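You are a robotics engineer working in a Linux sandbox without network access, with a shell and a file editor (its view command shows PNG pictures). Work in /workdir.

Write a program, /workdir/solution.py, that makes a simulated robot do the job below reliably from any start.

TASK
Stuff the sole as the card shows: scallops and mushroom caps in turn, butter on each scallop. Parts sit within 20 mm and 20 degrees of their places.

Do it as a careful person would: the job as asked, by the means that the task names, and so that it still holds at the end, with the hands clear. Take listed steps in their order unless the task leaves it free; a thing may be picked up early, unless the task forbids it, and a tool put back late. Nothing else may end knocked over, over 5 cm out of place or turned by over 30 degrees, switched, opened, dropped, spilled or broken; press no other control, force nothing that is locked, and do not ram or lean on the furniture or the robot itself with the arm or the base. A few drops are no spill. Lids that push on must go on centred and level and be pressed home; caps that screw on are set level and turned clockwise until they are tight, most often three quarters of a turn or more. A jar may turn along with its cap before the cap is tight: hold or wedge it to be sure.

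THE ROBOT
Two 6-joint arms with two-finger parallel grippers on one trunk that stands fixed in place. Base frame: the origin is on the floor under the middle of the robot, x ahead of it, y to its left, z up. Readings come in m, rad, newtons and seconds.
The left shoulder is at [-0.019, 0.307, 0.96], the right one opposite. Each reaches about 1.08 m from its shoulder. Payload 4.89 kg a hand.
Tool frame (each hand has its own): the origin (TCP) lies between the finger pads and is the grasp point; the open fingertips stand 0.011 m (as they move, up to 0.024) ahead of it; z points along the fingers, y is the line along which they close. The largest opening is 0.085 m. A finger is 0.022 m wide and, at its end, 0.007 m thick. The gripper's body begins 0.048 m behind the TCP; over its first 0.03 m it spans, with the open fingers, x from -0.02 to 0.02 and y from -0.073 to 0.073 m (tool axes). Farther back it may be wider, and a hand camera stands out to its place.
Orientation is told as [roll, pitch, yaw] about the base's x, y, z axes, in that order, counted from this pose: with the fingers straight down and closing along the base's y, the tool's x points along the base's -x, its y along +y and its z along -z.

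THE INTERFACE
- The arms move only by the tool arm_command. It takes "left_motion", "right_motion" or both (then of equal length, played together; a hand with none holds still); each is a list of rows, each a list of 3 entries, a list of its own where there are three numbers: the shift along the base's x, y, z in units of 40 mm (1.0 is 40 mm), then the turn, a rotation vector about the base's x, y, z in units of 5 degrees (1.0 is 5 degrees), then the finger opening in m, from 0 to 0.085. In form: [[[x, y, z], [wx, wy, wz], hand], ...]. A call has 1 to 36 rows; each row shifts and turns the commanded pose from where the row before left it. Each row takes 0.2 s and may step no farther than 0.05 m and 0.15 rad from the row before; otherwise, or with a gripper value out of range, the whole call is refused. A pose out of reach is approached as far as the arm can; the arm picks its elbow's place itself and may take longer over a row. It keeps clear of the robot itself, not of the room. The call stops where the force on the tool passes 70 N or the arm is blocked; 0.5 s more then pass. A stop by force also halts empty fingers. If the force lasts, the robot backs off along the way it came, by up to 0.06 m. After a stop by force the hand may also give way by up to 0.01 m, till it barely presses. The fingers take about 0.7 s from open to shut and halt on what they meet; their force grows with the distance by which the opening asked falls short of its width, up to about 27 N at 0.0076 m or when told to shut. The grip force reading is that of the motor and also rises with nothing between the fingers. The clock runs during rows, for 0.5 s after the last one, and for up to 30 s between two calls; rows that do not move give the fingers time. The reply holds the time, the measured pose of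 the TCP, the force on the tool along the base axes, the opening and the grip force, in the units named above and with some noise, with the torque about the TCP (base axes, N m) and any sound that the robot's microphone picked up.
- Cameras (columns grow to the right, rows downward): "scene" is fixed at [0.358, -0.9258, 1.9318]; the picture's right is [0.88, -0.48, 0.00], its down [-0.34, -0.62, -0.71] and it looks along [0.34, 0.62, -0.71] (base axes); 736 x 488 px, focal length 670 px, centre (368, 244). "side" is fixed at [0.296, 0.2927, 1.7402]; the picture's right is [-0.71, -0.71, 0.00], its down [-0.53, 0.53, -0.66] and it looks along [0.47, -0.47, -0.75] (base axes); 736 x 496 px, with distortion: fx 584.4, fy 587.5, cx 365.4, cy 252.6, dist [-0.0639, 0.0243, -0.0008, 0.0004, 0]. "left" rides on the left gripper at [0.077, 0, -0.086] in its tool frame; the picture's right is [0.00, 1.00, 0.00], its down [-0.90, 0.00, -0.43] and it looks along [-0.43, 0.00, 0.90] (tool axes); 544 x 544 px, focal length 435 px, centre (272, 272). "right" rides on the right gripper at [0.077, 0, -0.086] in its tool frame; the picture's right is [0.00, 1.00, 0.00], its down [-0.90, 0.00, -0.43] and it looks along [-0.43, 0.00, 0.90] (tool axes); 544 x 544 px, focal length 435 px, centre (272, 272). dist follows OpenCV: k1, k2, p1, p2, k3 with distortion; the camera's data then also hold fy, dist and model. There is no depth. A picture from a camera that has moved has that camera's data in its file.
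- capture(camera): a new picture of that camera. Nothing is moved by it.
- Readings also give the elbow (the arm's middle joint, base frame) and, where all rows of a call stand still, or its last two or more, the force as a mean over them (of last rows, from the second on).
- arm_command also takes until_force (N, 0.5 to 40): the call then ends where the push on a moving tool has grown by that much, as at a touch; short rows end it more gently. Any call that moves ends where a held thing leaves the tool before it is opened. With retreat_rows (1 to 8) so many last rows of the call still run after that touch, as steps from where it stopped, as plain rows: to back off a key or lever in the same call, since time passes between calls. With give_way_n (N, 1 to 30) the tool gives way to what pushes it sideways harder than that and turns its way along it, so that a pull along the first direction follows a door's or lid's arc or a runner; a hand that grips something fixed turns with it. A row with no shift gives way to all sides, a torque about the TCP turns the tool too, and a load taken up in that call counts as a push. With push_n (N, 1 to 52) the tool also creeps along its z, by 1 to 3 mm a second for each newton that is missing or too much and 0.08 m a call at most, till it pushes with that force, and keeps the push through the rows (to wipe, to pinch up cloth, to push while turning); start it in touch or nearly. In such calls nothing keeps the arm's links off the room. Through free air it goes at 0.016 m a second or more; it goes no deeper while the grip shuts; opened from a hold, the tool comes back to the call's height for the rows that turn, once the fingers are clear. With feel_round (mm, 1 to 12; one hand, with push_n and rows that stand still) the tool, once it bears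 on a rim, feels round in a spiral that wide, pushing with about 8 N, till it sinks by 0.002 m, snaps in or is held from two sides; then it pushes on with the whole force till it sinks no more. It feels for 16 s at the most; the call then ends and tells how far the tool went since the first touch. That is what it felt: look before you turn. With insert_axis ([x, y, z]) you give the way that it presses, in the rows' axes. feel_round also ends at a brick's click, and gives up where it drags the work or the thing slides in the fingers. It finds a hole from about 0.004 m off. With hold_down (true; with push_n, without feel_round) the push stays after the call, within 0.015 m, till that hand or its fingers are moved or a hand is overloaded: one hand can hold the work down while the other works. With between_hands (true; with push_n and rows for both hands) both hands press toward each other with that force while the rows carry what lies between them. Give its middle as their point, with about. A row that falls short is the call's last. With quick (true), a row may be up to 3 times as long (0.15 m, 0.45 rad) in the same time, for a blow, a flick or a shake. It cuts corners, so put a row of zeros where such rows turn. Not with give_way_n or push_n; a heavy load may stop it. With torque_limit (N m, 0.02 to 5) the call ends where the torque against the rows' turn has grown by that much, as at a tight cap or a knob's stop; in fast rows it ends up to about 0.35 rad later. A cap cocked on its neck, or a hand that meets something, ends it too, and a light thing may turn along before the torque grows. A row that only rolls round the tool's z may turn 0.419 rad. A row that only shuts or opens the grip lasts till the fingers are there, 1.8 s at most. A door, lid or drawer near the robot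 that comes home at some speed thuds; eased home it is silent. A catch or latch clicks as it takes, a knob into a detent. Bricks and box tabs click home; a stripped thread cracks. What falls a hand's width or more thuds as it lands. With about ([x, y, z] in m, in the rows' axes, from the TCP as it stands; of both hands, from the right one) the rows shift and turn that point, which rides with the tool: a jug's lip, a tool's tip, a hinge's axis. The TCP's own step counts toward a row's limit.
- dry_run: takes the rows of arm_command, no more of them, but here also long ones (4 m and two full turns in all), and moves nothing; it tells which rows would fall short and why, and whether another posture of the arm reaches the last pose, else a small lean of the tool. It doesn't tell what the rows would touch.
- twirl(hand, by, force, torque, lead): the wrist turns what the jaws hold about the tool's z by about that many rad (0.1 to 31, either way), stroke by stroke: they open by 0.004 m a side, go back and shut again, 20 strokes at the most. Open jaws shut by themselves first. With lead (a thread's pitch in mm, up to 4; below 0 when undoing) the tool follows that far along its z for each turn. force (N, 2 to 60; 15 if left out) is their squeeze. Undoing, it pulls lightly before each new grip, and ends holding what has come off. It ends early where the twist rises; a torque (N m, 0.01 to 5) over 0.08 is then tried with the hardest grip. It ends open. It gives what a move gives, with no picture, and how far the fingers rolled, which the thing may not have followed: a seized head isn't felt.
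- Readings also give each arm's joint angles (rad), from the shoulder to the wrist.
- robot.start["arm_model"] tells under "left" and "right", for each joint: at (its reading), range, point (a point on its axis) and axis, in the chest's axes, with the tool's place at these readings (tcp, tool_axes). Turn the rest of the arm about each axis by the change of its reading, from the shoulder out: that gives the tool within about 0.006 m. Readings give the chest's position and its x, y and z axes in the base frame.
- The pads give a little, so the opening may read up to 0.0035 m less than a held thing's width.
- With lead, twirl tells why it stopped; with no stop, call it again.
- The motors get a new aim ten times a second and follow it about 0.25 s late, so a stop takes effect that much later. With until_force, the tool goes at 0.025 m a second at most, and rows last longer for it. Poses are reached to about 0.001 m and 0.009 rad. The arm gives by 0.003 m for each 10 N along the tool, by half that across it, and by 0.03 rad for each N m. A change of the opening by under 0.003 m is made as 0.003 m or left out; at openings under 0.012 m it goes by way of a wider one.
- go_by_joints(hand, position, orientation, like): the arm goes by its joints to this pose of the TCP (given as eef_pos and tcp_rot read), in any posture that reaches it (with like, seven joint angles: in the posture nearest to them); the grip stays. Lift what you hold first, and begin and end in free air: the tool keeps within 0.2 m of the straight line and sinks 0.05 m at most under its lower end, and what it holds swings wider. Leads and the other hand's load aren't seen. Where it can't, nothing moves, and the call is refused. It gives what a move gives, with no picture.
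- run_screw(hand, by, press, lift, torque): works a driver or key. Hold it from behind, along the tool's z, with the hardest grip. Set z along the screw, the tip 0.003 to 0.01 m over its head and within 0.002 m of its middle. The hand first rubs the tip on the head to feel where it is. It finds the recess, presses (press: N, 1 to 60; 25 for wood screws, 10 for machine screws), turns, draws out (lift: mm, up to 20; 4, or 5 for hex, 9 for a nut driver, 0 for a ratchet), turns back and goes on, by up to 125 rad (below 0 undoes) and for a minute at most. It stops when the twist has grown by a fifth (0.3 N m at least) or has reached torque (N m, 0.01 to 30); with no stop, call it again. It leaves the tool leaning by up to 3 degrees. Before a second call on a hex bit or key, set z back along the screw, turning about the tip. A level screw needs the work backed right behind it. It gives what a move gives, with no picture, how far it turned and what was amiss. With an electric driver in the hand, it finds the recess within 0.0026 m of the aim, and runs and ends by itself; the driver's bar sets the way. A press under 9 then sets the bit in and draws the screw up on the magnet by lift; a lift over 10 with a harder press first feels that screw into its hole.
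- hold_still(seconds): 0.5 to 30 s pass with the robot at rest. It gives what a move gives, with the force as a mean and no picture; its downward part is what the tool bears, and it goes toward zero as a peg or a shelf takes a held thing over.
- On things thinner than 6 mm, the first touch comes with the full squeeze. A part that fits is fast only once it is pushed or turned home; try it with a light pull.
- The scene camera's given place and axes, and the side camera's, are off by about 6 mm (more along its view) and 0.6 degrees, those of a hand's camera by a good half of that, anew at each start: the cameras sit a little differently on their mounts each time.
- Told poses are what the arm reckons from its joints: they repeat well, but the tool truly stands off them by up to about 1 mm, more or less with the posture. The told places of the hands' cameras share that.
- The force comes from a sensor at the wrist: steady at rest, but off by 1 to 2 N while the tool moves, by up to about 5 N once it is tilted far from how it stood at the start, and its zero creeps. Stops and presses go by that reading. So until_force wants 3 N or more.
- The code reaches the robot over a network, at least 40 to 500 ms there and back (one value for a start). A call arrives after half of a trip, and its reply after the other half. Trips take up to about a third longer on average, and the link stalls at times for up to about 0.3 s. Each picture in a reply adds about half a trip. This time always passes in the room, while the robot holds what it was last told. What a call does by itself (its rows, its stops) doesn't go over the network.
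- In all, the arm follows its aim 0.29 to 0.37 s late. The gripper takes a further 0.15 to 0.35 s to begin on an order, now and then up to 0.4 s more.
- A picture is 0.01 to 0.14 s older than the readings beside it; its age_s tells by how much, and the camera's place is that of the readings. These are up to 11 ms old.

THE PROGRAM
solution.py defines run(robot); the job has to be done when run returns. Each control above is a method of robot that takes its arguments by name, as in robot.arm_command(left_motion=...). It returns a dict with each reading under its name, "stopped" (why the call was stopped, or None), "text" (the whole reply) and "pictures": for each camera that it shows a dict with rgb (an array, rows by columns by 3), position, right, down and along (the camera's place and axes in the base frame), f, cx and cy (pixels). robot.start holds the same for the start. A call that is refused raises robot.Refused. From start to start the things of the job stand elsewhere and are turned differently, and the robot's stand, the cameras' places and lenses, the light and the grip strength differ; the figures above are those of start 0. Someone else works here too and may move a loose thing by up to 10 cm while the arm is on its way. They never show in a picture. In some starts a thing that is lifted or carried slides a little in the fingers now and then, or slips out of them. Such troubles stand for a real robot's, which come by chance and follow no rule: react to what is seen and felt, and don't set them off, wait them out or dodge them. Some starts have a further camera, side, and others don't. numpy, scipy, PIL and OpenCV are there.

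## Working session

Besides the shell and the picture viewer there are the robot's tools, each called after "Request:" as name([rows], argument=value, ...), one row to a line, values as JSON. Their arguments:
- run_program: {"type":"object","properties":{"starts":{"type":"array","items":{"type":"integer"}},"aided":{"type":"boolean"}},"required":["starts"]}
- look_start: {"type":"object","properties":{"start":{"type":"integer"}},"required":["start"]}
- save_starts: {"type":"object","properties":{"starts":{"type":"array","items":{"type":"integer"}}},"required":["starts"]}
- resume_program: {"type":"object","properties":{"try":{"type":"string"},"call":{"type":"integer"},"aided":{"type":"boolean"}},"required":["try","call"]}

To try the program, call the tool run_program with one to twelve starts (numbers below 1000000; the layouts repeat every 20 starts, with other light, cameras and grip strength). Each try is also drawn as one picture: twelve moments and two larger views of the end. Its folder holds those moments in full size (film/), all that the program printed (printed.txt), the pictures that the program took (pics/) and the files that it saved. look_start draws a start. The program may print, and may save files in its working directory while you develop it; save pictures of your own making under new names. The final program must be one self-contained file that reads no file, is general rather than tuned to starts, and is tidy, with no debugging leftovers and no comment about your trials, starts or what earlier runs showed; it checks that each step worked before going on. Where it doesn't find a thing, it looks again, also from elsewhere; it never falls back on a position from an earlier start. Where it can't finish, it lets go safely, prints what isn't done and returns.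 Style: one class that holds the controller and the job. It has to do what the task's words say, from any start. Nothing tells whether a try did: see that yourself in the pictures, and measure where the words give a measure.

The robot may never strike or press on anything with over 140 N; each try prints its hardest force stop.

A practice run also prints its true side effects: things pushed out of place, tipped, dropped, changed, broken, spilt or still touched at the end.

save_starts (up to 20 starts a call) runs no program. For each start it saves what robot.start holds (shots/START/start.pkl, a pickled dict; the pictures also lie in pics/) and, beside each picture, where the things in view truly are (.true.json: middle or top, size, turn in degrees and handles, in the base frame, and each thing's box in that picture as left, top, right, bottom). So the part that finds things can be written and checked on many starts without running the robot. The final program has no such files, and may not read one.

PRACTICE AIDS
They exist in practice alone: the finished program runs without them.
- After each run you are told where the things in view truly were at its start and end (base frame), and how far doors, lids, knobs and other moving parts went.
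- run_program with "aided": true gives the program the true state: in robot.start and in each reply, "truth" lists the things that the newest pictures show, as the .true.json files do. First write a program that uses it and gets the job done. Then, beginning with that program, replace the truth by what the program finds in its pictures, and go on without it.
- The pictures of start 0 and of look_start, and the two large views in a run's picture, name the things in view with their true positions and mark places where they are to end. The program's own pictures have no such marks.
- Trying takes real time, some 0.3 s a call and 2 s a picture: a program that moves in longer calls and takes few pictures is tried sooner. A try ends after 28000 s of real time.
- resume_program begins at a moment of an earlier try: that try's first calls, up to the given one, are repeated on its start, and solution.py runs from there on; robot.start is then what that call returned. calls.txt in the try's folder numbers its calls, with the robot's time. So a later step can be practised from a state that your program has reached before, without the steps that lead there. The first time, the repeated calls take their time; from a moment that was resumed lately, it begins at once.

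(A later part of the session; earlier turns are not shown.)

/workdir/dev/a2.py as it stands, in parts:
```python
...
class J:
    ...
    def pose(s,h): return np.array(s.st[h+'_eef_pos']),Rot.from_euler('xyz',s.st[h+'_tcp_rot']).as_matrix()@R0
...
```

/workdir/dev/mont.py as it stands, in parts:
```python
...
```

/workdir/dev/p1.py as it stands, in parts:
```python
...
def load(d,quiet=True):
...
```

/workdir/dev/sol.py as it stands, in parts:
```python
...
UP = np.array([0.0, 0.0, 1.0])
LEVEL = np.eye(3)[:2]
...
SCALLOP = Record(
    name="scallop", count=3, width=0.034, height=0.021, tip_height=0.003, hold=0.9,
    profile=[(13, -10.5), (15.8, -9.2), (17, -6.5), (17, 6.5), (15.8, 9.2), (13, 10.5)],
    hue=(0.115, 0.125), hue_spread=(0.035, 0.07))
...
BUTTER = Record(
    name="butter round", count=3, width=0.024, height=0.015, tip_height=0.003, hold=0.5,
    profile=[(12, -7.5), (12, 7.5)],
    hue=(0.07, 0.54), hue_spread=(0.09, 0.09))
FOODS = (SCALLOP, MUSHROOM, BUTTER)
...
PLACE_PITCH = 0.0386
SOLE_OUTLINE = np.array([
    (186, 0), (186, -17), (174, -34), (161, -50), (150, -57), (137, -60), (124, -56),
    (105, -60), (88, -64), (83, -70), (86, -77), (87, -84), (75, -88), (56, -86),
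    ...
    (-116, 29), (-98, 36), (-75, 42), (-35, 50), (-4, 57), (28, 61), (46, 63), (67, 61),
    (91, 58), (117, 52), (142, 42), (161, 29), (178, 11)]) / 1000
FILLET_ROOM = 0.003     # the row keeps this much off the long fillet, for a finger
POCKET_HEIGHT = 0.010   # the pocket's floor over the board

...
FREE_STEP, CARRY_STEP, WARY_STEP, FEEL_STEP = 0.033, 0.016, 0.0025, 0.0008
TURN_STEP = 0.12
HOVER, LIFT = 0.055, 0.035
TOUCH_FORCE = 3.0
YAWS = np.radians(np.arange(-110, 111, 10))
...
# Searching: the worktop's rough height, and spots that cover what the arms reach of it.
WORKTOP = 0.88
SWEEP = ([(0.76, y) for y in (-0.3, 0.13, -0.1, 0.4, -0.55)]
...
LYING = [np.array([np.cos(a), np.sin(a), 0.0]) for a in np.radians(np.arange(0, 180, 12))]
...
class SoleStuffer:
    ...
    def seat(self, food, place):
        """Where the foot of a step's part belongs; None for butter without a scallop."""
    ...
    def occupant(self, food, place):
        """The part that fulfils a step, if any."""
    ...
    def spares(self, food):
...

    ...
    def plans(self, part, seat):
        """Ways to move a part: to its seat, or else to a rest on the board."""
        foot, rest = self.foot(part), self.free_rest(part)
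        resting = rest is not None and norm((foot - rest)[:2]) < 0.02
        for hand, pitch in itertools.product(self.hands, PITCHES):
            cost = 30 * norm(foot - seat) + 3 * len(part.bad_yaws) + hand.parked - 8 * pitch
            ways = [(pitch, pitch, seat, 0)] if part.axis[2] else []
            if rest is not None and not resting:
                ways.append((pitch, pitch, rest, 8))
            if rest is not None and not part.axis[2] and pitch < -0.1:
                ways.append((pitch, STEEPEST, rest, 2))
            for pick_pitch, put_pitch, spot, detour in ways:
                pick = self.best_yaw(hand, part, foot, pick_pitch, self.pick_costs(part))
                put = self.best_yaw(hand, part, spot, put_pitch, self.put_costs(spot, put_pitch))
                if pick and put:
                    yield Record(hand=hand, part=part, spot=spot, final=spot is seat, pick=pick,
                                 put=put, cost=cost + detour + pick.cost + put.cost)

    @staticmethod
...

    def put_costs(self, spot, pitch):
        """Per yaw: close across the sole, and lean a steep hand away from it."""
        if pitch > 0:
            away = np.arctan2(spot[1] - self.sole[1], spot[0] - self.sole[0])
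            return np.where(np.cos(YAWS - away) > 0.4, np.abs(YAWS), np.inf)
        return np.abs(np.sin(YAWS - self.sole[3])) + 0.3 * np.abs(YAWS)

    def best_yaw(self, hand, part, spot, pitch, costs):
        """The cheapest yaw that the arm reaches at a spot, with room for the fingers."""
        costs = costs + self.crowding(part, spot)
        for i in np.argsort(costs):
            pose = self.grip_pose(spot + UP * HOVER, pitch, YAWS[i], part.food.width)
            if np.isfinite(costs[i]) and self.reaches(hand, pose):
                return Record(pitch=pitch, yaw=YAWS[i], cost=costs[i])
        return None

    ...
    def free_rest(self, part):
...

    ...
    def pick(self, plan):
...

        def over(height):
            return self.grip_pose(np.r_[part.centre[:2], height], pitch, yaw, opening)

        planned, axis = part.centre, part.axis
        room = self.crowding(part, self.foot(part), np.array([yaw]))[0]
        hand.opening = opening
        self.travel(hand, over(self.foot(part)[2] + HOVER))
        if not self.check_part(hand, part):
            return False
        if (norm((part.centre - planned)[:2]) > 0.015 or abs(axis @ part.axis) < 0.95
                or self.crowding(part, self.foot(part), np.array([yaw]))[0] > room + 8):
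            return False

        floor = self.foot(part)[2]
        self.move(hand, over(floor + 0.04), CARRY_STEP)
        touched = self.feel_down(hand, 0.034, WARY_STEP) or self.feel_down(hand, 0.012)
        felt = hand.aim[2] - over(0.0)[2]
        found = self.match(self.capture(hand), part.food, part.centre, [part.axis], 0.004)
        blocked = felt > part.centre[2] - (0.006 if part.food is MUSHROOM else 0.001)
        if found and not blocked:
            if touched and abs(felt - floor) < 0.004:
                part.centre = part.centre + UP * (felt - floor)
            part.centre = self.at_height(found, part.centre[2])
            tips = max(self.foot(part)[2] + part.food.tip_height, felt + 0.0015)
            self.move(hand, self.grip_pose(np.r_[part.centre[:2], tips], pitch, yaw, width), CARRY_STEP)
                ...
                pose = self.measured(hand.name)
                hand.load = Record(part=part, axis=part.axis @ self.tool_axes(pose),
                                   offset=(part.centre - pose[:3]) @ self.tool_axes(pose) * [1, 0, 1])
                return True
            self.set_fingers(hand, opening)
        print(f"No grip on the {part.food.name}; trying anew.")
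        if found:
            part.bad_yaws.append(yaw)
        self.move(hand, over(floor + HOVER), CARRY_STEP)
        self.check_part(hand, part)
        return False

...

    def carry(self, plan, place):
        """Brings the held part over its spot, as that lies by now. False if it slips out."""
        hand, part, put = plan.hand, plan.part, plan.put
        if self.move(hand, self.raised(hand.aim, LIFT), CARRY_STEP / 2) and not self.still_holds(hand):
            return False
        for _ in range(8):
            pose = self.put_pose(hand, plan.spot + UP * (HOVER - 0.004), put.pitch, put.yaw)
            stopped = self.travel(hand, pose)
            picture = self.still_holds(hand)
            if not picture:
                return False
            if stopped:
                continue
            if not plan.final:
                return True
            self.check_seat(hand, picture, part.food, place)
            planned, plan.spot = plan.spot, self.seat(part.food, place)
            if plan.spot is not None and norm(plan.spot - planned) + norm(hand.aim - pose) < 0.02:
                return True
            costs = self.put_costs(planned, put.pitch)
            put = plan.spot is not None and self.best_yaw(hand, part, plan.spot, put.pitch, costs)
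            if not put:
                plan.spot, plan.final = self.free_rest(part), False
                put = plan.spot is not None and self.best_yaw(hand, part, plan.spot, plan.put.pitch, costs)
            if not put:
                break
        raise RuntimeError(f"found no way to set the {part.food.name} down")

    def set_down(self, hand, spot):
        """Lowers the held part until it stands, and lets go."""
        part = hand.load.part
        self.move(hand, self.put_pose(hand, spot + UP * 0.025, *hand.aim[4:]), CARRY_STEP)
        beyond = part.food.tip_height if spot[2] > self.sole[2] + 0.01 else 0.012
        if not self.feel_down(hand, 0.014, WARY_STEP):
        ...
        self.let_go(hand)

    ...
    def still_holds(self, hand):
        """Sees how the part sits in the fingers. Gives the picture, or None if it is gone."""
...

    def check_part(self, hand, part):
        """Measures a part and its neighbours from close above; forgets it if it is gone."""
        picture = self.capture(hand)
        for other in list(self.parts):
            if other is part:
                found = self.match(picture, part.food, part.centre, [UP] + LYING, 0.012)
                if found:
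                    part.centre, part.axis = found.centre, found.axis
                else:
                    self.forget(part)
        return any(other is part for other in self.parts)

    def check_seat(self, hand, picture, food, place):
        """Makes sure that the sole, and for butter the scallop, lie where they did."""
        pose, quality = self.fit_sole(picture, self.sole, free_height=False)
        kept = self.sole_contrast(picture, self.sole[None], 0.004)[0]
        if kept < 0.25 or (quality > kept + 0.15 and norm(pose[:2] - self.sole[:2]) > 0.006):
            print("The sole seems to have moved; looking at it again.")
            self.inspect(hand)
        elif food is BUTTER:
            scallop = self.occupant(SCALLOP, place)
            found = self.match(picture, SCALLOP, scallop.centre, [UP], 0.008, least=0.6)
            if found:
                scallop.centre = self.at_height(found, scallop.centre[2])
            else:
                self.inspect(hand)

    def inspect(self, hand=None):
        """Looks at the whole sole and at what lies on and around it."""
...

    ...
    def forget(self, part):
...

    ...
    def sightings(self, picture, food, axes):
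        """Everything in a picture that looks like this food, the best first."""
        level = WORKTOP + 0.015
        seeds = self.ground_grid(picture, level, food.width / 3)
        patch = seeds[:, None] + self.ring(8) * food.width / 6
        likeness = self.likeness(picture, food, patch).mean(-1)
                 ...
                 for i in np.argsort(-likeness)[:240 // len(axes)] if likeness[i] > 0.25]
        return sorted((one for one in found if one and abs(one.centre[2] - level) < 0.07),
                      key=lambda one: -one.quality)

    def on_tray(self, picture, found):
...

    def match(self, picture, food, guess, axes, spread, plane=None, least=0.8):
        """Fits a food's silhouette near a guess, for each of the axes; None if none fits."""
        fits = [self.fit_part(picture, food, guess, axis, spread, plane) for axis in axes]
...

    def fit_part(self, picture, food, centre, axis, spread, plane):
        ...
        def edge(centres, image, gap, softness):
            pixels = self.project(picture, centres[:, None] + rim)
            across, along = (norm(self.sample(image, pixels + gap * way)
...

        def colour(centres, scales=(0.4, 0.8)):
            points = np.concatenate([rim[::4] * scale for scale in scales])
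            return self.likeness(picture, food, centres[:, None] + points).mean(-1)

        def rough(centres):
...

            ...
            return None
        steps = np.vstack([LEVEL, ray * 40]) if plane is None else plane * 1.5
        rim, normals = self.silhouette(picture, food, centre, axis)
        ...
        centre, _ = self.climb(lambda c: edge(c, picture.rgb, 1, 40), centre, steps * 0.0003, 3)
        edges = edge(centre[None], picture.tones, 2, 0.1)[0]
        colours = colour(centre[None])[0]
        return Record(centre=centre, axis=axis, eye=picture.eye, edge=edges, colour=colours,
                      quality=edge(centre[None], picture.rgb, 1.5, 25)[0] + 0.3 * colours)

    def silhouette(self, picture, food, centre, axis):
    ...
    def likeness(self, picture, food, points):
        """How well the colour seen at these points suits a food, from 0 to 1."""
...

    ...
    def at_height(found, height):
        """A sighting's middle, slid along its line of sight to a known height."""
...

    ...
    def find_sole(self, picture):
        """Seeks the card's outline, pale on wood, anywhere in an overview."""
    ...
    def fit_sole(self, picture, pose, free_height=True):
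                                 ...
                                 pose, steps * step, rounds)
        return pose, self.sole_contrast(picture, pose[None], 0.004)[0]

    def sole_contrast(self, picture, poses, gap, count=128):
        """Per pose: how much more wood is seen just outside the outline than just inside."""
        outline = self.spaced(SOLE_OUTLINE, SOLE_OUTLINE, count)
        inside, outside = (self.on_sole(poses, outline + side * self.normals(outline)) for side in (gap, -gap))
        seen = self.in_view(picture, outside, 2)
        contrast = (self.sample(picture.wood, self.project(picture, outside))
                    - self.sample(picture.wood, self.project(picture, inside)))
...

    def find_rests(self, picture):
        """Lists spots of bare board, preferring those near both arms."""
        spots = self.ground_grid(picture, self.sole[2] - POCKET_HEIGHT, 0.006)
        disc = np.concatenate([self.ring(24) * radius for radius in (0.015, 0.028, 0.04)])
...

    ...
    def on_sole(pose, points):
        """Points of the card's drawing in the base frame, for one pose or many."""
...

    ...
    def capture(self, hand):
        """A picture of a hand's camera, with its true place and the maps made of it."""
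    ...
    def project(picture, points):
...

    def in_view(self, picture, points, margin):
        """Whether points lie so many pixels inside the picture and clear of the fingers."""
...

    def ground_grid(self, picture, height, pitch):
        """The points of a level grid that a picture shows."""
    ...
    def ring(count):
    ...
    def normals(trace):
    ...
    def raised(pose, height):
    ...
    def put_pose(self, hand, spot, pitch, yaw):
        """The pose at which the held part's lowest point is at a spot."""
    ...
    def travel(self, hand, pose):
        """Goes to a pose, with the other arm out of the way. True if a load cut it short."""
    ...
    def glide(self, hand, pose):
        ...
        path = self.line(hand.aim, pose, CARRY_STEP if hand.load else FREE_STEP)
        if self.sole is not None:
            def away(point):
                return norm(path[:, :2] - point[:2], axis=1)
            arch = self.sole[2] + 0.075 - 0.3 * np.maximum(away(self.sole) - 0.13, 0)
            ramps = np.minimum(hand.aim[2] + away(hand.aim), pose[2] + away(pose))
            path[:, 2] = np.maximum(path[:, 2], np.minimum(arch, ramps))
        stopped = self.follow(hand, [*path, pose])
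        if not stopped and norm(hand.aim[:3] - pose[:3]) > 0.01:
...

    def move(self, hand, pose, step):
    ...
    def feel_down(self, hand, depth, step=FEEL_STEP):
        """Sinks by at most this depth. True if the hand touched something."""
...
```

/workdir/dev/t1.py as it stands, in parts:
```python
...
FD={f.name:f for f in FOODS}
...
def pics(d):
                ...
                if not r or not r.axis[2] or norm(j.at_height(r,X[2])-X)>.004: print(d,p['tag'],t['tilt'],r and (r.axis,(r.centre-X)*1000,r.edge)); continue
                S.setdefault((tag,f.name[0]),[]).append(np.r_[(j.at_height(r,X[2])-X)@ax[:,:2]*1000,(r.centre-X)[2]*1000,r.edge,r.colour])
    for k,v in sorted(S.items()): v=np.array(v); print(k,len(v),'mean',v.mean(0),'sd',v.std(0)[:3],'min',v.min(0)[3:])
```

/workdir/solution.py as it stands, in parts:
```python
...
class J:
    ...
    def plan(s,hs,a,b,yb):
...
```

```bash
cd /workdir/dev && python3 - <<'EOF'
import numpy as np, sol, re, textwrap
a=np.radians(.9); R=np.array([[np.cos(a),-np.sin(a)],[np.sin(a),np.cos(a)]])
O=((sol.SOLE_OUTLINE*1000+[2,-3.3])@R.T).round().astype(int)
txt=textwrap.fill(', '.join('(%d,_%d)'%tuple(p) for p in O),92,initial_indent='    ',subsequent_indent='    ').replace('_',' ')
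s=open('sol.py').read()
s=re.sub(r'SOLE_OUTLINE = np.array\(\[\n.*?\]\) / 1000','SOLE_OUTLINE = np.array([\n'+txt+']) / 1000',s,flags=re.S,count=1)
def rep(a,b):
    global s
    assert s.count(a)==1,(s.count(a),a)
    s=s.replace(a,b)
rep("POCKET_HEIGHT = 0.010   # the pocket's floor over the board","OUTLINE_DEPTH = 0.005   # the outline under the pocket's floor\nBOARD_DEPTH = 0.010     # the board under the pocket's floor")
rep("self.sole[2] - POCKET_HEIGHT","self.sole[2] - BOARD_DEPTH")
rep("""        inside, outside = (self.on_sole(poses, outline + side * self.normals(outline)) for side in (gap, -gap))
""","""        inside, outside = (self.on_sole(poses, outline + side * self.normals(outline))
                           - UP * OUTLINE_DEPTH for side in (gap, -gap))
""")
rep('''        """Measures a part and its neighbours from close above; forgets it if it is gone."""
        picture = self.capture(hand)
        for other in list(self.parts):
            if other is part:
                found = self.match(picture, part.food, part.centre, [UP] + LYING, 0.012)
                if found:
                    part.centre, part.axis = found.centre, found.axis
                else:
                    self.forget(part)
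        return any(other is part for other in self.parts)
''','''        """Measures a part from close above; forgets it if it is gone."""
        picture = self.capture(hand)
        for spread in (0.015, 0.004):
            found = self.match(picture, part.food, part.centre, [UP] + LYING, spread)
            if not found:
                self.forget(part)
                return False
            part.centre, part.axis = found.centre, found.axis
        return True
''')
rep('''        level = WORKTOP + 0.015
        seeds = self.ground_grid(picture, level, food.width / 3)
''','''        seeds = self.ground_grid(picture, WORKTOP, food.width / 3)
        seeds[:, 2] = self.ground(seeds) + food.height / 2
''')
rep('''        return sorted((one for one in found if one and abs(one.centre[2] - level) < 0.07),
                      key=lambda one: -one.quality)
''','''        return sorted(filter(None, found), key=lambda one: -one.quality)

    def ground(self, spots):
        """The rough height of what things stand on: the worktop, rising to the sole."""
        if self.sole is None:
            return WORKTOP
        away = norm(spots[:, :2] - self.sole[:2], axis=1)
        return np.interp(away, [0.11, 0.23], [self.sole[2], WORKTOP])
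''')
rep('''        fits = [fit for fit in fits if fit and fit.edge > least and fit.colour > 0.15]
        return max(fits, key=lambda fit: fit.quality + fit.edge + 0.15 * fit.axis[2], default=None)
''','''        fits = [fit for fit in fits if fit and fit.edge > least + 0.1 * (1 - abs(fit.axis[2]))]
        return max(fits, key=lambda fit: fit.quality + 0.15 * fit.axis[2], default=None)
''')
rep("np.vstack([LEVEL, ray * 40])","np.vstack([LEVEL, 6 * ray / norm(ray)])")
rep('''        def colour(centres, scales=(0.4, 0.8)):
            points = np.concatenate([rim[::4] * scale for scale in scales])
            return self.likeness(picture, food, centres[:, None] + points).mean(-1)
''','''        def colour(centres, scales=(0.4, 0.8), kind=food):
            points = np.concatenate([rim[::4] * scale for scale in scales])
            return self.likeness(picture, kind, centres[..., None, :] + points).mean(-1)
''')
rep("pixels = self.project(picture, centres[:, None] + rim)","pixels = self.project(picture, centres[..., None, :] + rim)")
rep('''        edges = edge(centre[None], picture.tones, 2, 0.1)[0]
        colours = colour(centre[None])[0]
        return Record(centre=centre, axis=axis, eye=picture.eye, edge=edges, colour=colours,
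                      quality=edge(centre[None], picture.rgb, 1.5, 25)[0] + 0.3 * colours)
''','''        if colour(centre) < max(0.15, *(colour(centre, kind=kind) for kind in FOODS)):
            return None
        share = edge(centre, picture.tones, 2, 0.1)
        quality = share + edge(centre, picture.tones, 1.5, 0.5) + 0.3 * colour(centre)
        return Record(centre=centre, axis=axis, eye=picture.eye, edge=share, quality=quality)
''')
rep('''        if self.sole is not None:
            def away(point):
                return norm(path[:, :2] - point[:2], axis=1)
            arch = self.sole[2] + 0.075 - 0.3 * np.maximum(away(self.sole) - 0.13, 0)
            ramps = np.minimum(hand.aim[2] + away(hand.aim), pose[2] + away(pose))
            path[:, 2] = np.maximum(path[:, 2], np.minimum(arch, ramps))
''','''        ramps = [end[2] + norm(path[:, :2] - end[:2], axis=1) for end in (hand.aim, pose)]
        arch = np.minimum(self.ground(path) + CRUISE, np.minimum(*ramps))
        path[:, 2] = np.maximum(path[:, 2], arch)
''')
rep("HOVER, LIFT = 0.055, 0.035","CRUISE, HOVER, LIFT = 0.075, 0.055, 0.035")
rep('''        self.move(hand, over(floor + 0.04), CARRY_STEP)
        touched = self.feel_down(hand, 0.034, WARY_STEP) or self.feel_down(hand, 0.012)
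''','''        self.move(hand, over(floor + HOVER), CARRY_STEP)
        touched = self.feel_down(hand, HOVER - 0.006, WARY_STEP) or self.feel_down(hand, 0.012)
''')
rep("WORKTOP = 0.88","WORKTOP = 0.875")
open('sol.py','w').write(s)
t=open('t1.py').read().replace("r.edge,r.colour]","r.edge,r.quality]"); open('t1.py','w').write(t)
EOF
(python3 t1.py > /tmp/o1 2>&1 &  python3 t3.py > /tmp/o3 2>&1; wait); cat /tmp/o1; sed -E 's/ t [0-9. ]{11}//; s/rest \[[^]]*\]//' /tmp/o3 | grep -v "over l"
```

```text
../runs/007_start14 hover2 0 (array([1., 0., 0.]), array([ 1.18,  0.32, -0.56]), np.float32(0.92120796))
../runs/008_start85 final 1 None
../runs/009_start33 tipped0 90 (array([-0.1 ,  0.99,  0.  ]), array([-1.41,  1.  ,  2.12]), np.float32(0.9973648))
../runs/009_start36 tipped0 90 (array([-0.1 ,  0.99,  0.  ]), array([-1.35,  0.63,  1.51]), np.float32(0.99847347))
('carry', 'b') 45 mean [ 0.52 -0.01 -2.03  0.9   1.69] sd [0.87 0.05 1.65] min [0.7  1.27]
('carry', 'm') 29 mean [ 0.91 -0.   -2.01  0.91  1.81] sd [0.9  0.04 1.34] min [0.7  1.32]
('carry', 's') 43 mean [ 1.06 -0.   -1.61  0.83  1.42] sd [0.76 0.03 1.91] min [0.64 1.13]
('down', 'b') 10 mean [ 0.03 -0.   -1.14  0.96  2.01] sd [0.47 0.36 0.52] min [0.8  1.57]
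('down', 'm') 7 mean [0.38 0.14 0.05 0.98 2.03] sd [0.67 0.13 0.21] min [0.93 1.82]
('down', 's') 14 mean [0.22 0.01 0.63 0.95 1.83] sd [0.43 0.37 0.42] min [0.86 1.44]
('final', 'b') 34 mean [ 0.71  0.35 -5.48  1.    2.13] sd [1.   0.96 3.2 ] min [1.   1.93]
('final', 'm') 23 mean [ 0.91  0.2  -2.27  0.95  1.97] sd [1.07 0.94 2.86] min [0.81 1.64]
('hover', 'b') 61 mean [ 0.1  -0.01 -0.45  1.    2.18] sd [0.58 0.6  0.79] min [0.98 1.83]
('hover', 'm') 36 mean [0.49 0.04 0.58 0.99 2.09] sd [0.75 0.6  0.72] min [0.9  1.36]
('hover', 's') 57 mean [ 0.46 -0.    1.84  0.99  2.07] sd [0.75 0.57 0.63] min [0.9  1.36]
('over', 'b') 42 mean [ 0.19 -0.    5.3   1.    2.22] sd [1.2  1.5  3.82] min [1.   2.07]
('over', 'm') 28 mean [ 0.75  0.18 -2.47  1.    2.21] sd [0.96 1.42 2.37] min [1.  2.1]
('over', 's') 42 mean [0.35 0.15 6.53 1.   2.17] sd [1.2  1.3  4.02] min [1.   2.02]
('placed', 'b') 45 mean [ 0.36  0.04 -1.9   1.    2.08] sd [0.71 0.49 0.87] min [1.   1.89]
('placed', 'm') 29 mean [ 0.72 -0.08  0.45  0.99  1.94] sd [0.74 0.53 0.73] min [0.95 1.52]
('placed', 's') 42 mean [ 0.65 -0.13  0.93  0.95  1.66] sd [0.71 0.58 0.89] min [0.88 1.37]
('tipped', 'b') 1 mean [ 0.27 -0.03 -2.44  1.    2.17] sd [0. 0. 0.] min [1.   2.17]
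('tipped', 'm') 1 mean [0.57 0.42 0.73 1.   2.16] sd [0. 0. 0.] min [1.   2.16]
007_start1 over r  | 5  s8 s8 S9 M1 m7 b4 b1 b6
007_start1 sole l sole [-18.9  31.2 911.6] -40.2 q 0.87  | 0 
007_start1 final l sole [-19.3  31.3 911.4] -39.6 q 0.87  | 8  M6 M8 B10 B7 B4
007_start14 over r  | 8  s15 s15 s11 m4 m3 b7 b9 b5
007_start14 sole l sole [-18.3  31.5 914.4] -40.4 q 0.87  | 0 
007_start14 final l sole [-20.5  30.8 914.2] -38.8 q 0.82  | 8  M2 M5 B11 B6 B1
007_start15 over r  | 8  s10 s8 s15 m4 m3 b8 b8 b8
007_start15 sole l sole [-18.5  28.9 911.2] -40.7 q 0.82  | 0 
007_start15 final l sole [-19.3  28.5 910.6] -39.9 q 0.80  | 8  M2 M6 B10 B7 B3
007_start6 over r  | 8  s8 s9 s8 m1 m2 b9 b7 b7
007_start6 sole l sole [-16.6  31.4 912.6] -40.2 q 0.84  | 0 
007_start6 final l sole [-17.7  31.3 913.4] -39.9 q 0.84  | 8  M3 M7 B7 B4 B9
008_start107 over r  | 8  s7 s7 s8 M3 m9 b3 b3 b1
008_start107 sole l sole [-18.4  29.1 911. ] -40.5 q 0.88  | 0 
008_start107 final l sole [-18.5  29.5 911.8] -40.4 q 0.87  | 8  M1 M8 B10 B6 B4
008_start128 over r  | 6  s7 s8 S22 M5 m3 b2 b5 B22
008_start128 sole l sole [-18.9  30.7 911.4] -40.6 q 0.84  | 0 
008_start128 final l sole [-18.5  29.7 911.8] -39.8 q 0.85  | 8  M1 M4 B11 B5 B7
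008_start149 over r  | 7  s8 s7 s7 m5 m6 b7 b7 b7
008_start149 sole l sole [-17.5  28.6 910.8] -40.7 q 0.77  | 0 
008_start149 final l sole [-17.7  28.2 911.4] -40.8 q 0.78  | 6  S8 S22 M8 M8 B13
008_start170 over r  | 8  s8 s8 s8 m8 m2 b8 b8 b8
008_start170 sole l sole [-17.2  28.8 911.8] -40.4 q 0.89  | 0 
008_start170 final l sole [-17.3  30.  913.2] -40.5 q 0.89  | 8  M2 M7 B8 B4 B6
008_start22 over r  | 7  s7 s7 s7 m2 m1 b7 b7 b21
008_start22 sole l sole [-19.6  30.2 911.8] -40.6 q 0.89  | 0 
008_start22 final l sole [-20.2  30.5 913. ] -40.9 q 0.89  | 8  M2 M7 B11 B6 B1
008_start43 over r  | 8  s9 s10 s9 m3 m4 b9 b6 b8
008_start43 sole l sole [-19.8  30.2 912.8] -41.2 q 0.89  | 0 
008_start43 final l sole [-20.9  29.9 912.4] -40.4 q 0.88  | 8  M3 M5 B12 B8 B6
008_start64 over r  | 8  s8 s8 S9 M4 M3 b8 B3 b6
008_start64 sole l sole [-19.   33.5 910.6] -40.2 q 0.86  | 0 
008_start64 final l sole [-20.   33.1 910.6] -39.0 q 0.85  | 8  M3 M5 B9 B7 B4
008_start85 over r  | 8  s13 s14 s17 m3 m4 b4 b9 b10
008_start85 sole l sole [-17.5  26.9 909.6] -40.7 q 0.71  | 0 
008_start85 final l sole [-18.6  27.2 910.8] -40.9 q 0.72  | 8  M4 B13 B7 B4
009_start33 over r  | 8  s7 s7 s7 m2 m5 b7 b7 b7
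009_start33 search r  | 6  S9 S3 M7 M2 b7 B1
009_start33 search r  | 6  S12 S7 S6 m13 M2 B1 B7
009_start33 search r sole [-18.6  29.8 916.4] -39.8 q 0.73  | 2  S3 S6 S4
009_start33 search r  | 3  M2 M7 B1 b20
009_start33 search r  | 6  S10 S10 S30 M7 M6 B1 B20
009_start33 search r sole [-19.2  30.6 916. ] -39.8 q 0.71  | 5  S4 S4 S3 M7 B~5
009_start33 search r  | 4  s10 M6 M8 b4 B1
009_start33 search r  | 5  S10 S30 M7 M3 B1 B20
009_start33 search r sole [-19.6  30.6 916.8] -39.8 q 0.71  | 4  S5 S3 M7 B5
009_start36 over r  | 7  s7 s7 s7 m1 m1 b2 b7 b3
009_start36 search r  | 8  S9 S10 S8 M8 M4 B7 B1 B13
009_start36 search r  | 7  S3 S4 S4 M4 M10 B8 B7
009_start36 search r sole [-19.4  29.8 912.6] -39.8 q 0.89  | 0 
009_start36 search r  | 5  S12 M6 M16 B2 B7
009_start36 search r  | 7  S9 S9 S7 M7 B8 B3
009_start36 search r sole [-19.3  29.9 913. ] -40.0 q 0.91  | 3  S1 S4
009_start36 search r  | 6  s18 S12 M6 M17 B1 B7
009_start36 search r  | 6  S9 S10 M7 M12 B8 B3
009_start36 search r sole [-19.4  29.6 913. ] -39.8 q 0.90  | 2  S1
```

```bash
cd /workdir/dev && cat > t4.py <<'EOF'
from t1 import *
from multiprocessing import Pool
def one(d):
    out=[]; rng=np.random.default_rng(1); KQ=[]
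    for j,h,p,cap in pics(d):
        tag=p['tag'].rstrip('01234567'); pic=cap()
        if tag=='sole': 
            j.find_sole(pic)
            for f in FOODS:
                for pl in range(1,6):
                    r=j.match(pic,f,j.seat(SCALLOP,pl)+UP*.01,[UP],.004,least=.4)
                    if r and r.edge>.55: out.append(('ghost-over',f.name[0],pl,round(r.edge,2),round(r.quality,2)))
        if tag=='carry' and j.sole is not None:
            X=p['T'][int(p['tag'][-1])]['X']
            if min(norm((j.seat(SCALLOP,k)-X)[:2]) for k in range(1,6))<.02:
                pose,q=j.fit_sole(pic,j.sole,False); k=j.sole_contrast(pic,j.sole[None],.004)[0]
                sh=[j.sole_contrast(pic,(j.sole+np.r_[w[:2]*.03,0,0])[None],.004)[0] for w in j.ring(8)]
                KQ.append('%.2f/%.2f/%.0f/%.2f'%(k,q,norm(pose[:2]-j.sole[:2])*1000,max(sh)))
        if tag in('hover','placed'):
            t=p['T'][int(p['tag'][-1])]; f=FD[t['name']]; X=t['X']
            if t['tilt']>20 or not j.in_view(pic,X,10): continue
            for k in range(3):
                q=Record(food=f,centre=X+rng.uniform(-1,1,3)*[.008,.008,.015],axis=UP); j.parts=[q]
                ok=j.check_part(h,q)
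                if not ok or not q.axis[2] or norm(q.centre-X)>.005: out.append((p['tag'],f.name[0],X[2],ok,q.axis[2],((q.centre-X)*1000).round()))
    return d,out,KQ
with Pool(6) as P:
    for d,out,KQ in P.map(one,sorted(glob.glob('../runs/00[789]_*'))):
        print(d[8:],' '.join(KQ))
        for o in out: print('   ',*o)
EOF
nproc; time OMP_NUM_THREADS=1 python3 t4.py
```

```text
2
007_start1 0.83/0.88/3/0.51 0.87/0.89/3/0.36 0.85/0.85/1/0.07 0.90/0.89/1/0.09 0.93/0.93/3/0.05 0.66/0.81/7/0.26 0.80/0.89/4/0.41 0.79/0.88/3/0.04
007_start14 0.96/0.98/3/0.38 0.82/0.82/1/0.35 0.79/0.74/4/0.03 0.80/0.77/5/0.11 0.84/0.84/1/0.17 0.85/0.83/4/0.32 0.70/0.73/4/0.08 0.23/0.81/4/0.07
    hover4 s 0.9125000000000001 False 1.0 [  4.   0. -11.]
007_start15 0.34/0.52/14/0.09 0.86/0.81/4/0.38 0.79/0.80/1/0.18 0.97/0.97/2/0.28 0.85/0.91/3/0.11 0.75/0.91/4/0.35 0.65/0.71/5/0.28 0.64/0.90/2/0.12
007_start6 0.88/0.92/4/0.56 0.92/0.98/3/0.37 0.97/0.95/4/0.22 0.95/0.96/3/0.05 0.96/0.92/3/0.07 0.64/0.97/3/0.39 0.91/0.95/3/0.23 0.82/0.89/4/0.07
008_start107 0.76/0.81/3/0.51 0.89/0.86/9/0.40 0.76/0.78/2/0.26 0.77/0.82/2/0.17 0.86/0.87/2/0.04 0.71/0.71/3/0.45 0.22/0.81/7/0.12 0.84/0.84/3/0.12
008_start128 0.93/0.94/3/0.60 0.96/0.96/1/0.41 0.92/0.96/4/0.21 0.96/0.96/1/0.10 0.93/0.89/2/0.09 0.69/0.67/6/0.32 0.96/0.99/1/0.41 0.84/0.92/2/0.09
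008_start149 0.78/0.78/5/0.48 0.82/0.80/1/0.35 0.76/0.73/4/0.11 0.77/0.77/0/0.11 0.78/0.78/3/0.12 0.79/0.82/2/0.41
008_start170 0.86/0.87/1/0.50 0.85/0.86/6/0.32 0.83/0.84/3/0.11 0.86/0.83/1/0.05 0.80/0.85/3/0.07 0.88/0.88/1/0.47 0.87/0.87/4/0.19 0.85/0.87/2/0.04
008_start22 0.63/0.58/4/0.42 0.74/0.76/2/0.30 0.71/0.72/1/0.04 0.72/0.78/3/0.08 0.72/0.80/3/0.12 0.56/0.63/5/0.35 0.68/0.64/6/0.07 0.77/0.79/3/0.08
008_start43 0.74/0.74/5/0.44 0.80/0.81/1/0.31 0.73/0.73/3/0.09 0.79/0.82/2/0.07 0.89/0.89/0/0.15 0.39/0.60/8/0.26 0.73/0.79/1/0.27 0.54/0.86/2/0.12
008_start64 0.85/0.94/3/0.52 0.98/0.91/6/0.54 0.96/0.96/1/0.35 1.00/0.99/3/0.20 0.94/0.94/2/0.02 0.78/0.90/3/0.45 0.38/0.68/2/0.17 0.56/0.73/4/0.05
008_start85 0.80/0.60/4/0.34 0.76/0.74/3/0.39 0.70/0.70/1/0.17 0.65/0.64/1/0.10 0.59/0.62/1/0.11 0.72/0.67/4/0.26 0.74/0.69/2/0.26 0.66/0.65/2/0.06
    placed0 s 0.924 False 1.0 [-4. -5. 14.]
009_start33 
    hover1 m 0.8805000000000001 False 1.0 [8. 4. 9.]
009_start36 
real	1m37.793s
user	3m4.528s
sys	0m1.322s
```

```bash
cd /workdir/dev && python3 - <<'EOF'
s=open('sol.py').read()
def rep(a,b):
    global s
    assert s.count(a)==1,(s.count(a),a)
    s=s.replace(a,b)
def between(a,b,new):
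    global s
    i=s.index(a); k=s.index(b,i)
    s=s[:i]+new+s[k:]
between("    def check_part(","    def inspect(",'''    def check_part(self, hand, part):
        """Measures a part from close above; forgets it if it is gone."""
        picture = self.capture(hand)
        guesses = part.centre + np.outer([0, -0.012, 0.012], UP)
        found = self.match(picture, part.food, guesses, [UP] + LYING[::2], 0.015)
        found = found and self.match(picture, part.food, found.centre, [UP] + LYING, 0.004)
        if found:
            part.centre, part.axis = found.centre, found.axis
        else:
            self.forget(part)
        return bool(found)

    def check_seat(self, picture, food, place):
        """Whether the sole, and for butter the scallop, still lie where they did."""
        pose, quality = self.fit_sole(picture, self.sole, free_height=False)
        gain = quality - self.sole_contrast(picture, self.sole, 0.004)
        if quality < 0.45 or (gain > 0.15 and norm(pose[:2] - self.sole[:2]) > 0.01):
            return False
        if food is not BUTTER:
            return True
        scallop = self.occupant(SCALLOP, place)
        found = self.match(picture, SCALLOP, scallop.centre, [UP], 0.008, least=0.6)
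        if found:
            scallop.centre = self.at_height(found, scallop.centre[2])
        return bool(found)

''')
rep('''    def match(self, picture, food, guess, axes, spread, plane=None, least=0.8):
        """Fits a food's silhouette near a guess, for each of the axes; None if none fits."""
        fits = [self.fit_part(picture, food, guess, axis, spread, plane) for axis in axes]
''','''    def match(self, picture, food, guesses, axes, spread, plane=None, least=0.8):
        """The best fit of a food's silhouette near the guesses; None if too little shows."""
        fits = [self.fit_part(picture, food, guess, axis, spread, plane)
                for guess in np.atleast_2d(guesses) for axis in axes]
''')
between("    def carry(","    def set_down(",'''    def carry(self, plan, place):
        """Brings the held part over its spot, as that lies by now. False if it slips out."""
        hand, part = plan.hand, plan.part
        if self.move(hand, self.raised(hand.aim, LIFT), CARRY_STEP / 2):
            if not self.still_holds(hand):
                return False
        picture = self.bring(plan)
        if picture and plan.final and not self.check_seat(picture, part.food, place):
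            print("The place on the sole looks different; looking at the whole again.")
            self.inspect(hand)
            for plan.spot in (self.seat(part.food, place), self.free_rest(part), plan.origin):
                plan.put = self.best_put(hand, part, plan.spot, plan.pick.pitch)
                if plan.put:
                    return bool(self.bring(plan))
            raise RuntimeError(f"found no way to set the {part.food.name} down")
        if plan.final:
            plan.spot = self.seat(part.food, place)
        return bool(picture)

    def bring(self, plan):
        """Takes the load over the plan's spot. Gives the view there, or None if it is lost."""
        hand, put = plan.hand, plan.put
        for _ in range(4):
            pose = self.put_pose(hand, plan.spot + UP * HOVER, put.pitch, put.yaw)
            stopped = self.travel(hand, pose)
            picture = self.still_holds(hand)
            if not (picture and stopped):
                return picture
        raise RuntimeError(f"the {hand.name} arm was held up: {stopped}")

''')
rep('''                put = self.best_yaw(hand, part, spot, put_pitch, self.put_costs(spot, put_pitch))
                if pick and put:
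                    yield Record(hand=hand, part=part, spot=spot, final=spot is seat, pick=pick,
                                 put=put, cost=cost + detour + pick.cost + put.cost)
''','''                put = self.best_put(hand, part, spot, put_pitch)
                if pick and put:
                    yield Record(hand=hand, part=part, origin=foot, spot=spot, final=spot is seat,
                                 pick=pick, put=put, cost=cost + detour + pick.cost + put.cost)
''')
between("    def put_costs(","    def best_yaw(",'''    def best_put(self, hand, part, spot, pitch):
        """How to set a part down: fingers across the sole, a steep hand clear of it."""
        if spot is None:
            return None
        costs = np.abs(np.sin(YAWS - self.sole[3])) + 0.3 * np.abs(YAWS)
        if pitch > 0:
            away = np.arctan2(spot[1] - self.sole[1], spot[0] - self.sole[0])
            costs = np.where(np.cos(YAWS - away) > 0.4, np.abs(YAWS), np.inf)
        return self.best_yaw(hand, part, spot, pitch, costs)

''')
rep('''        if not self.check_part(hand, part):
            return False
        if (norm''','''        self.check_part(hand, part)
        if not any(part is spare for spare in self.spares(part.food)):
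            return False
        if (norm''')
rep("self.sole_contrast(picture, pose[None], 0.004)[0]","self.sole_contrast(picture, pose, 0.004)")
open('sol.py','w').write(s)
EOF
cat > wrap.py <<'EOF'


import time, traceback
class Logged(SoleStuffer):
    pass
def _f(v):
    if isinstance(v,np.ndarray) and v.size<8: return str((v*1000).round(1).tolist())
    if isinstance(v,float): return '%.4f'%v
    if isinstance(v,Record):
        d=v.__dict__
        if 'rgb' in d: return 'pic'
        if 'name' in d: return d['name'][:5]
        if 'pick' in d: return 'plan(%s %s -> %s pick %.0f/%.0f put %s cost %.1f)'%(v.hand.name,_f(v.part),_f(v.spot),np.degrees(v.pick.pitch),np.degrees(v.pick.yaw),v.put and np.degrees([v.put.pitch,v.put.yaw]).round(),v.cost)
        if 'food' in d: return v.food.name[0]+('' if v.axis[2] else '~')+('' if v.settled else '?')+_f(v.centre)
    return str(v)[:70]
LOG=[]
def _wrap(n):
    f=getattr(SoleStuffer,n)
    def g(s,*a,**k):
        head=n+' '+' '.join(_f(x) for x in a); t=time.process_time()
        r=f(s,*a,**k); R=s.readings; x=''
        if n=='follow' and not(r and 'as was asked' not in r): return r
        if n=='find_parts': x=' '.join(_f(p) for p in s.parts)
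        if n=='find_sole': x=_f(s.sole)
        if n=='check_part': x=_f(a[1])
        if n=='grip': x='%.4f %.4f %.1f'%(a[0].opening,R[a[0].name+'_opening'],R[a[0].name+'_grasp_force'])
        if n=='still_holds' and a[0].load: x=_f(a[0].load.offset)+' %.1f'%R[a[0].name+'_grasp_force']
        if n in('feel_down','look'): x=_f(a[0].aim)
        LOG.append('%.0f %s => %s %s (%.1fs)'%(R['t'],head,_f(r),x,time.process_time()-t)); return r
    setattr(Logged,n,g)
for n in 'follow look find_parts find_sole check_part check_seat grip still_holds feel_down pick'.split(): _wrap(n)
def run(robot):
    try: (Faulty if 'Faulty' in globals() else Logged)(robot).run()
    except Exception: LOG.append(traceback.format_exc()); print(traceback.format_exc()[-600:])
    open('log.txt','w').write('\n'.join(LOG)+'\n')
EOF
cat sol.py wrap.py > ../solution.py; python3 -c "import sys; sys.path.insert(0,'..'); import solution"
```

```text
(no output)
```

Request:
run_program(starts=[2,14])

```text
start 2: the program ran to its end; ended at 7 s after 3 calls; force stops 0; side effects: none; picture: runs/010_start2/film.png
truly, at the start (base frame, m): scallop middle [0.609, -0.37, 0.884], turned -89.0 degrees; mushroom cap middle [0.61, -0.432, 0.884], turned -89.0 degrees; scallop middle [0.657, -0.369, 0.884], turned -89.0 degrees; mushroom cap middle [0.658, -0.431, 0.884], turned -89.0 degrees; scallop middle [0.705, -0.369, 0.884], turned -89.0 degrees; butter round middle [0.706, -0.431, 0.881], turned -89.0 degrees; butter round middle [0.753, -0.368, 0.881], turned -89.0 degrees; butter round middle [0.754, -0.43, 0.881], turned -89.0 degrees; stuffing tray middle [0.682, -0.4, 0.874], turned -89.0 degrees; oven dish middle [0.77, -0.6, 0.895], turned 0.0 degrees
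truly, at the end (base frame, m): scallop middle [0.609, -0.37, 0.884], turned -89.0 degrees; mushroom cap middle [0.61, -0.432, 0.884], turned -89.0 degrees; scallop middle [0.657, -0.369, 0.884], turned -89.0 degrees; mushroom cap middle [0.658, -0.431, 0.884], turned -89.0 degrees; scallop middle [0.705, -0.369, 0.884], turned -89.0 degrees; butter round middle [0.706, -0.431, 0.881], turned -89.0 degrees; butter round middle [0.753, -0.368, 0.881], turned -89.0 degrees; butter round middle [0.754, -0.43, 0.881], turned -89.0 degrees; stuffing tray middle [0.682, -0.4, 0.874], turned -89.0 degrees; white kitchen towel middle [0.767, -0.179, 0.874], its own corners [[0.62, -0.241, 0.876], [0.62, -0.116, 0.873], [0.63, -0.115, 0.88], [0.627, -0.236, 0.877]], 18% lying open; fish backbone middle [0.859, -0.235, 0.878]; recipe card middle [0.991, -0.381, 0.974], turned -76.0 degrees; oven dish middle [0.77, -0.6, 0.895], turned 0.0 degrees; boned sole middle [0.738, 0.029, 0.91]; steel fish tray middle [0.795, 0.6, 0.881], turned 0.0 degrees
cent call last):
  File "solution.py", line 873, in run
    try: (Faulty if 'Faulty' in globals() else Logged)(robot).run()
         ~~~~~~~~~~~~~~~~~~~~~~~~~~~~~~~~~~~~~~~~~~~~~~~~~~~~~~~~^^
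  File "solution.py", line 100, in run
    self.stuff()
    ~~~~~~~~~~^^
  File "solution.py", line 112, in stuff
    self.search()
    ~~~~~~~~~~~^^
  File "solution.py", line 428, in search
    picture = self.look(spot)
  File "solution.py", line 868, in g
    if n in('feel_down','look'): x=_f(a[0].aim)
                                      ^^^^^^^^
AttributeError: 'tuple' object has no attribute 'aim'

start 14: the program ran to its end; ended at 6 s after 3 calls; force stops 0; side effects: none; picture: runs/010_start14/film.png
truly, at the start (base frame, m): scallop middle [0.758, -0.219, 0.884], turned -90.0 degrees; mushroom cap middle [0.758, -0.281, 0.884], turned -90.0 degrees; scallop middle [0.806, -0.219, 0.884], turned -90.0 degrees; mushroom cap middle [0.806, -0.281, 0.884], turned -90.0 degrees; scallop middle [0.854, -0.219, 0.884], turned -90.0 degrees; butter round middle [0.854, -0.281, 0.881], turned -90.0 degrees; butter round middle [0.902, -0.219, 0.881], turned -90.0 degrees; butter round middle [0.902, -0.281, 0.881], turned -90.0 degrees
truly, at the end (base frame, m): scallop middle [0.758, -0.219, 0.884], turned -90.0 degrees; mushroom cap middle [0.758, -0.281, 0.884], turned -90.0 degrees; scallop middle [0.806, -0.219, 0.884], turned -90.0 degrees; mushroom cap middle [0.806, -0.281, 0.884], turned -90.0 degrees; scallop middle [0.854, -0.219, 0.884], turned -90.0 degrees; butter round middle [0.854, -0.281, 0.881], turned -90.0 degrees; butter round middle [0.902, -0.219, 0.881], turned -90.0 degrees; butter round middle [0.902, -0.281, 0.881], turned -90.0 degrees; stuffing tray middle [0.83, -0.25, 0.874], turned -90.0 degrees; oven dish middle [0.92, -0.45, 0.895], turned 0.0 degrees; white kitchen towel middle [0.917,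 -0.03, 0.874], its own corners [[0.77, -0.092, 0.876], [0.77, 0.033, 0.873], [0.78, 0.035, 0.88], [0.777, -0.086, 0.877]], 18% lying open
cent call last):
  File "solution.py", line 873, in run
    try: (Faulty if 'Faulty' in globals() else Logged)(robot).run()
         ~~~~~~~~~~~~~~~~~~~~~~~~~~~~~~~~~~~~~~~~~~~~~~~~~~~~~~~~^^
  File "solution.py", line 100, in run
    self.stuff()
    ~~~~~~~~~~^^
  File "solution.py", line 112, in stuff
    self.search()
    ~~~~~~~~~~~^^
  File "solution.py", line 428, in search
    picture = self.look(spot)
  File "solution.py", line 868, in g
    if n in('feel_down','look'): x=_f(a[0].aim)
                                      ^^^^^^^^
AttributeError: 'tuple' object has no attribute 'aim'
```

```bash
cd /workdir/dev && sed -i "s/if n in('feel_down','look'): x=_f(a\[0\].aim)/if n=='feel_down': x=_f(a[0].aim[:3])/" wrap.py && cat sol.py wrap.py > ../solution.py
```

```text
(no output)
```

Request:
run_program(starts=[2,14])

```text
start 2: the program ran to its end; ended at 650 s after 320 calls; force stops 0; side effects: none; picture: runs/011_start2/film.png
truly, at the start (base frame, m): scallop middle [0.609, -0.37, 0.884], turned -89.0 degrees; mushroom cap middle [0.61, -0.432, 0.884], turned -89.0 degrees; scallop middle [0.657, -0.369, 0.884], turned -89.0 degrees; mushroom cap middle [0.658, -0.431, 0.884], turned -89.0 degrees; scallop middle [0.705, -0.369, 0.884], turned -89.0 degrees; butter round middle [0.706, -0.431, 0.881], turned -89.0 degrees; butter round middle [0.753, -0.368, 0.881], turned -89.0 degrees; butter round middle [0.754, -0.43, 0.881], turned -89.0 degrees; stuffing tray middle [0.682, -0.4, 0.874], turned -89.0 degrees; oven dish middle [0.77, -0.6, 0.895], turned 0.0 degrees
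truly, at the end (base frame, m): scallop middle [0.658, 0.108, 0.922], turned -129.0 degrees; mushroom cap middle [0.682, 0.082, 0.923], turned -131.0 degrees; scallop middle [0.724, 0.063, 0.924], turned -128.0 degrees; mushroom cap middle [0.747, 0.031, 0.924], turned -127.0 degrees; scallop middle [0.781, 0.007, 0.924], turned -129.0 degrees; butter round middle [0.75, 0.059, 0.929], turned 138.0 degrees; butter round middle [0.776, 0.007, 0.942], turned -130.0 degrees; butter round middle [0.656, 0.11, 0.939], turned -175.0 degrees; stuffing tray middle [0.682, -0.4, 0.874], turned -89.0 degrees; oven dish middle [0.77, -0.6, 0.895], turned 0.0 degrees; steel fish tray middle [0.795, 0.6, 0.881], turned 0.0 degrees
truly, parts that move: wrapping drawer slides from 0 (shut) to 380 (open) mm: 0 at the start, 0 to 0 on the way, 0 at the end
No grip on the butter round; trying anew.
Lost sight of a butter round; looking for it.
Lost sight of a butter round; looking for it.
Lost sight of a butter round; looking for it.
Lost sight of a butter round; looking for it.
Lost sight of a butter round; looking for it.
Not done: butter round at place 3 from the head.

start 14: the program ran to its end; ended at 883 s after 435 calls; force stops 0; side effects: none; picture: runs/011_start14/film.png
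truly, at the start (base frame, m): scallop middle [0.758, -0.219, 0.884], turned -90.0 degrees; mushroom cap middle [0.758, -0.281, 0.884], turned -90.0 degrees; scallop middle [0.806, -0.219, 0.884], turned -90.0 degrees; mushroom cap middle [0.806, -0.281, 0.884], turned -90.0 degrees; scallop middle [0.854, -0.219, 0.884], turned -90.0 degrees; butter round middle [0.854, -0.281, 0.881], turned -90.0 degrees; butter round middle [0.902, -0.219, 0.881], turned -90.0 degrees; butter round middle [0.902, -0.281, 0.881], turned -90.0 degrees
truly, at the end (base frame, m): scallop middle [0.928, 0.158, 0.924], turned -120.0 degrees; mushroom cap middle [0.837, 0.234, 0.923], turned -130.0 degrees; scallop middle [0.805, 0.261, 0.921], turned -130.0 degrees; mushroom cap middle [0.896, 0.185, 0.924], turned -129.0 degrees; scallop middle [0.868, 0.21, 0.924], turned -129.0 degrees; butter round middle [0.866, 0.212, 0.942], turned -130.0 degrees; butter round middle [0.926, 0.161, 0.942], turned -129.0 degrees; butter round middle [0.803, 0.264, 0.939], turned -164.0 degrees
truly, parts that move: cloth drawer slides from 0 (shut) to 380 (open) mm: 0 at the start, 0 to 0 on the way, 0 at the end; wrapping drawer slides from 0 (shut) to 380 (open) mm: 0 at the start, 0 to 0 on the way, 0 at the end
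Lost sight of a mushroom cap; looking for it.
Lost sight of a mushroom cap; looking for it.
The sole is stuffed as the card shows.
```

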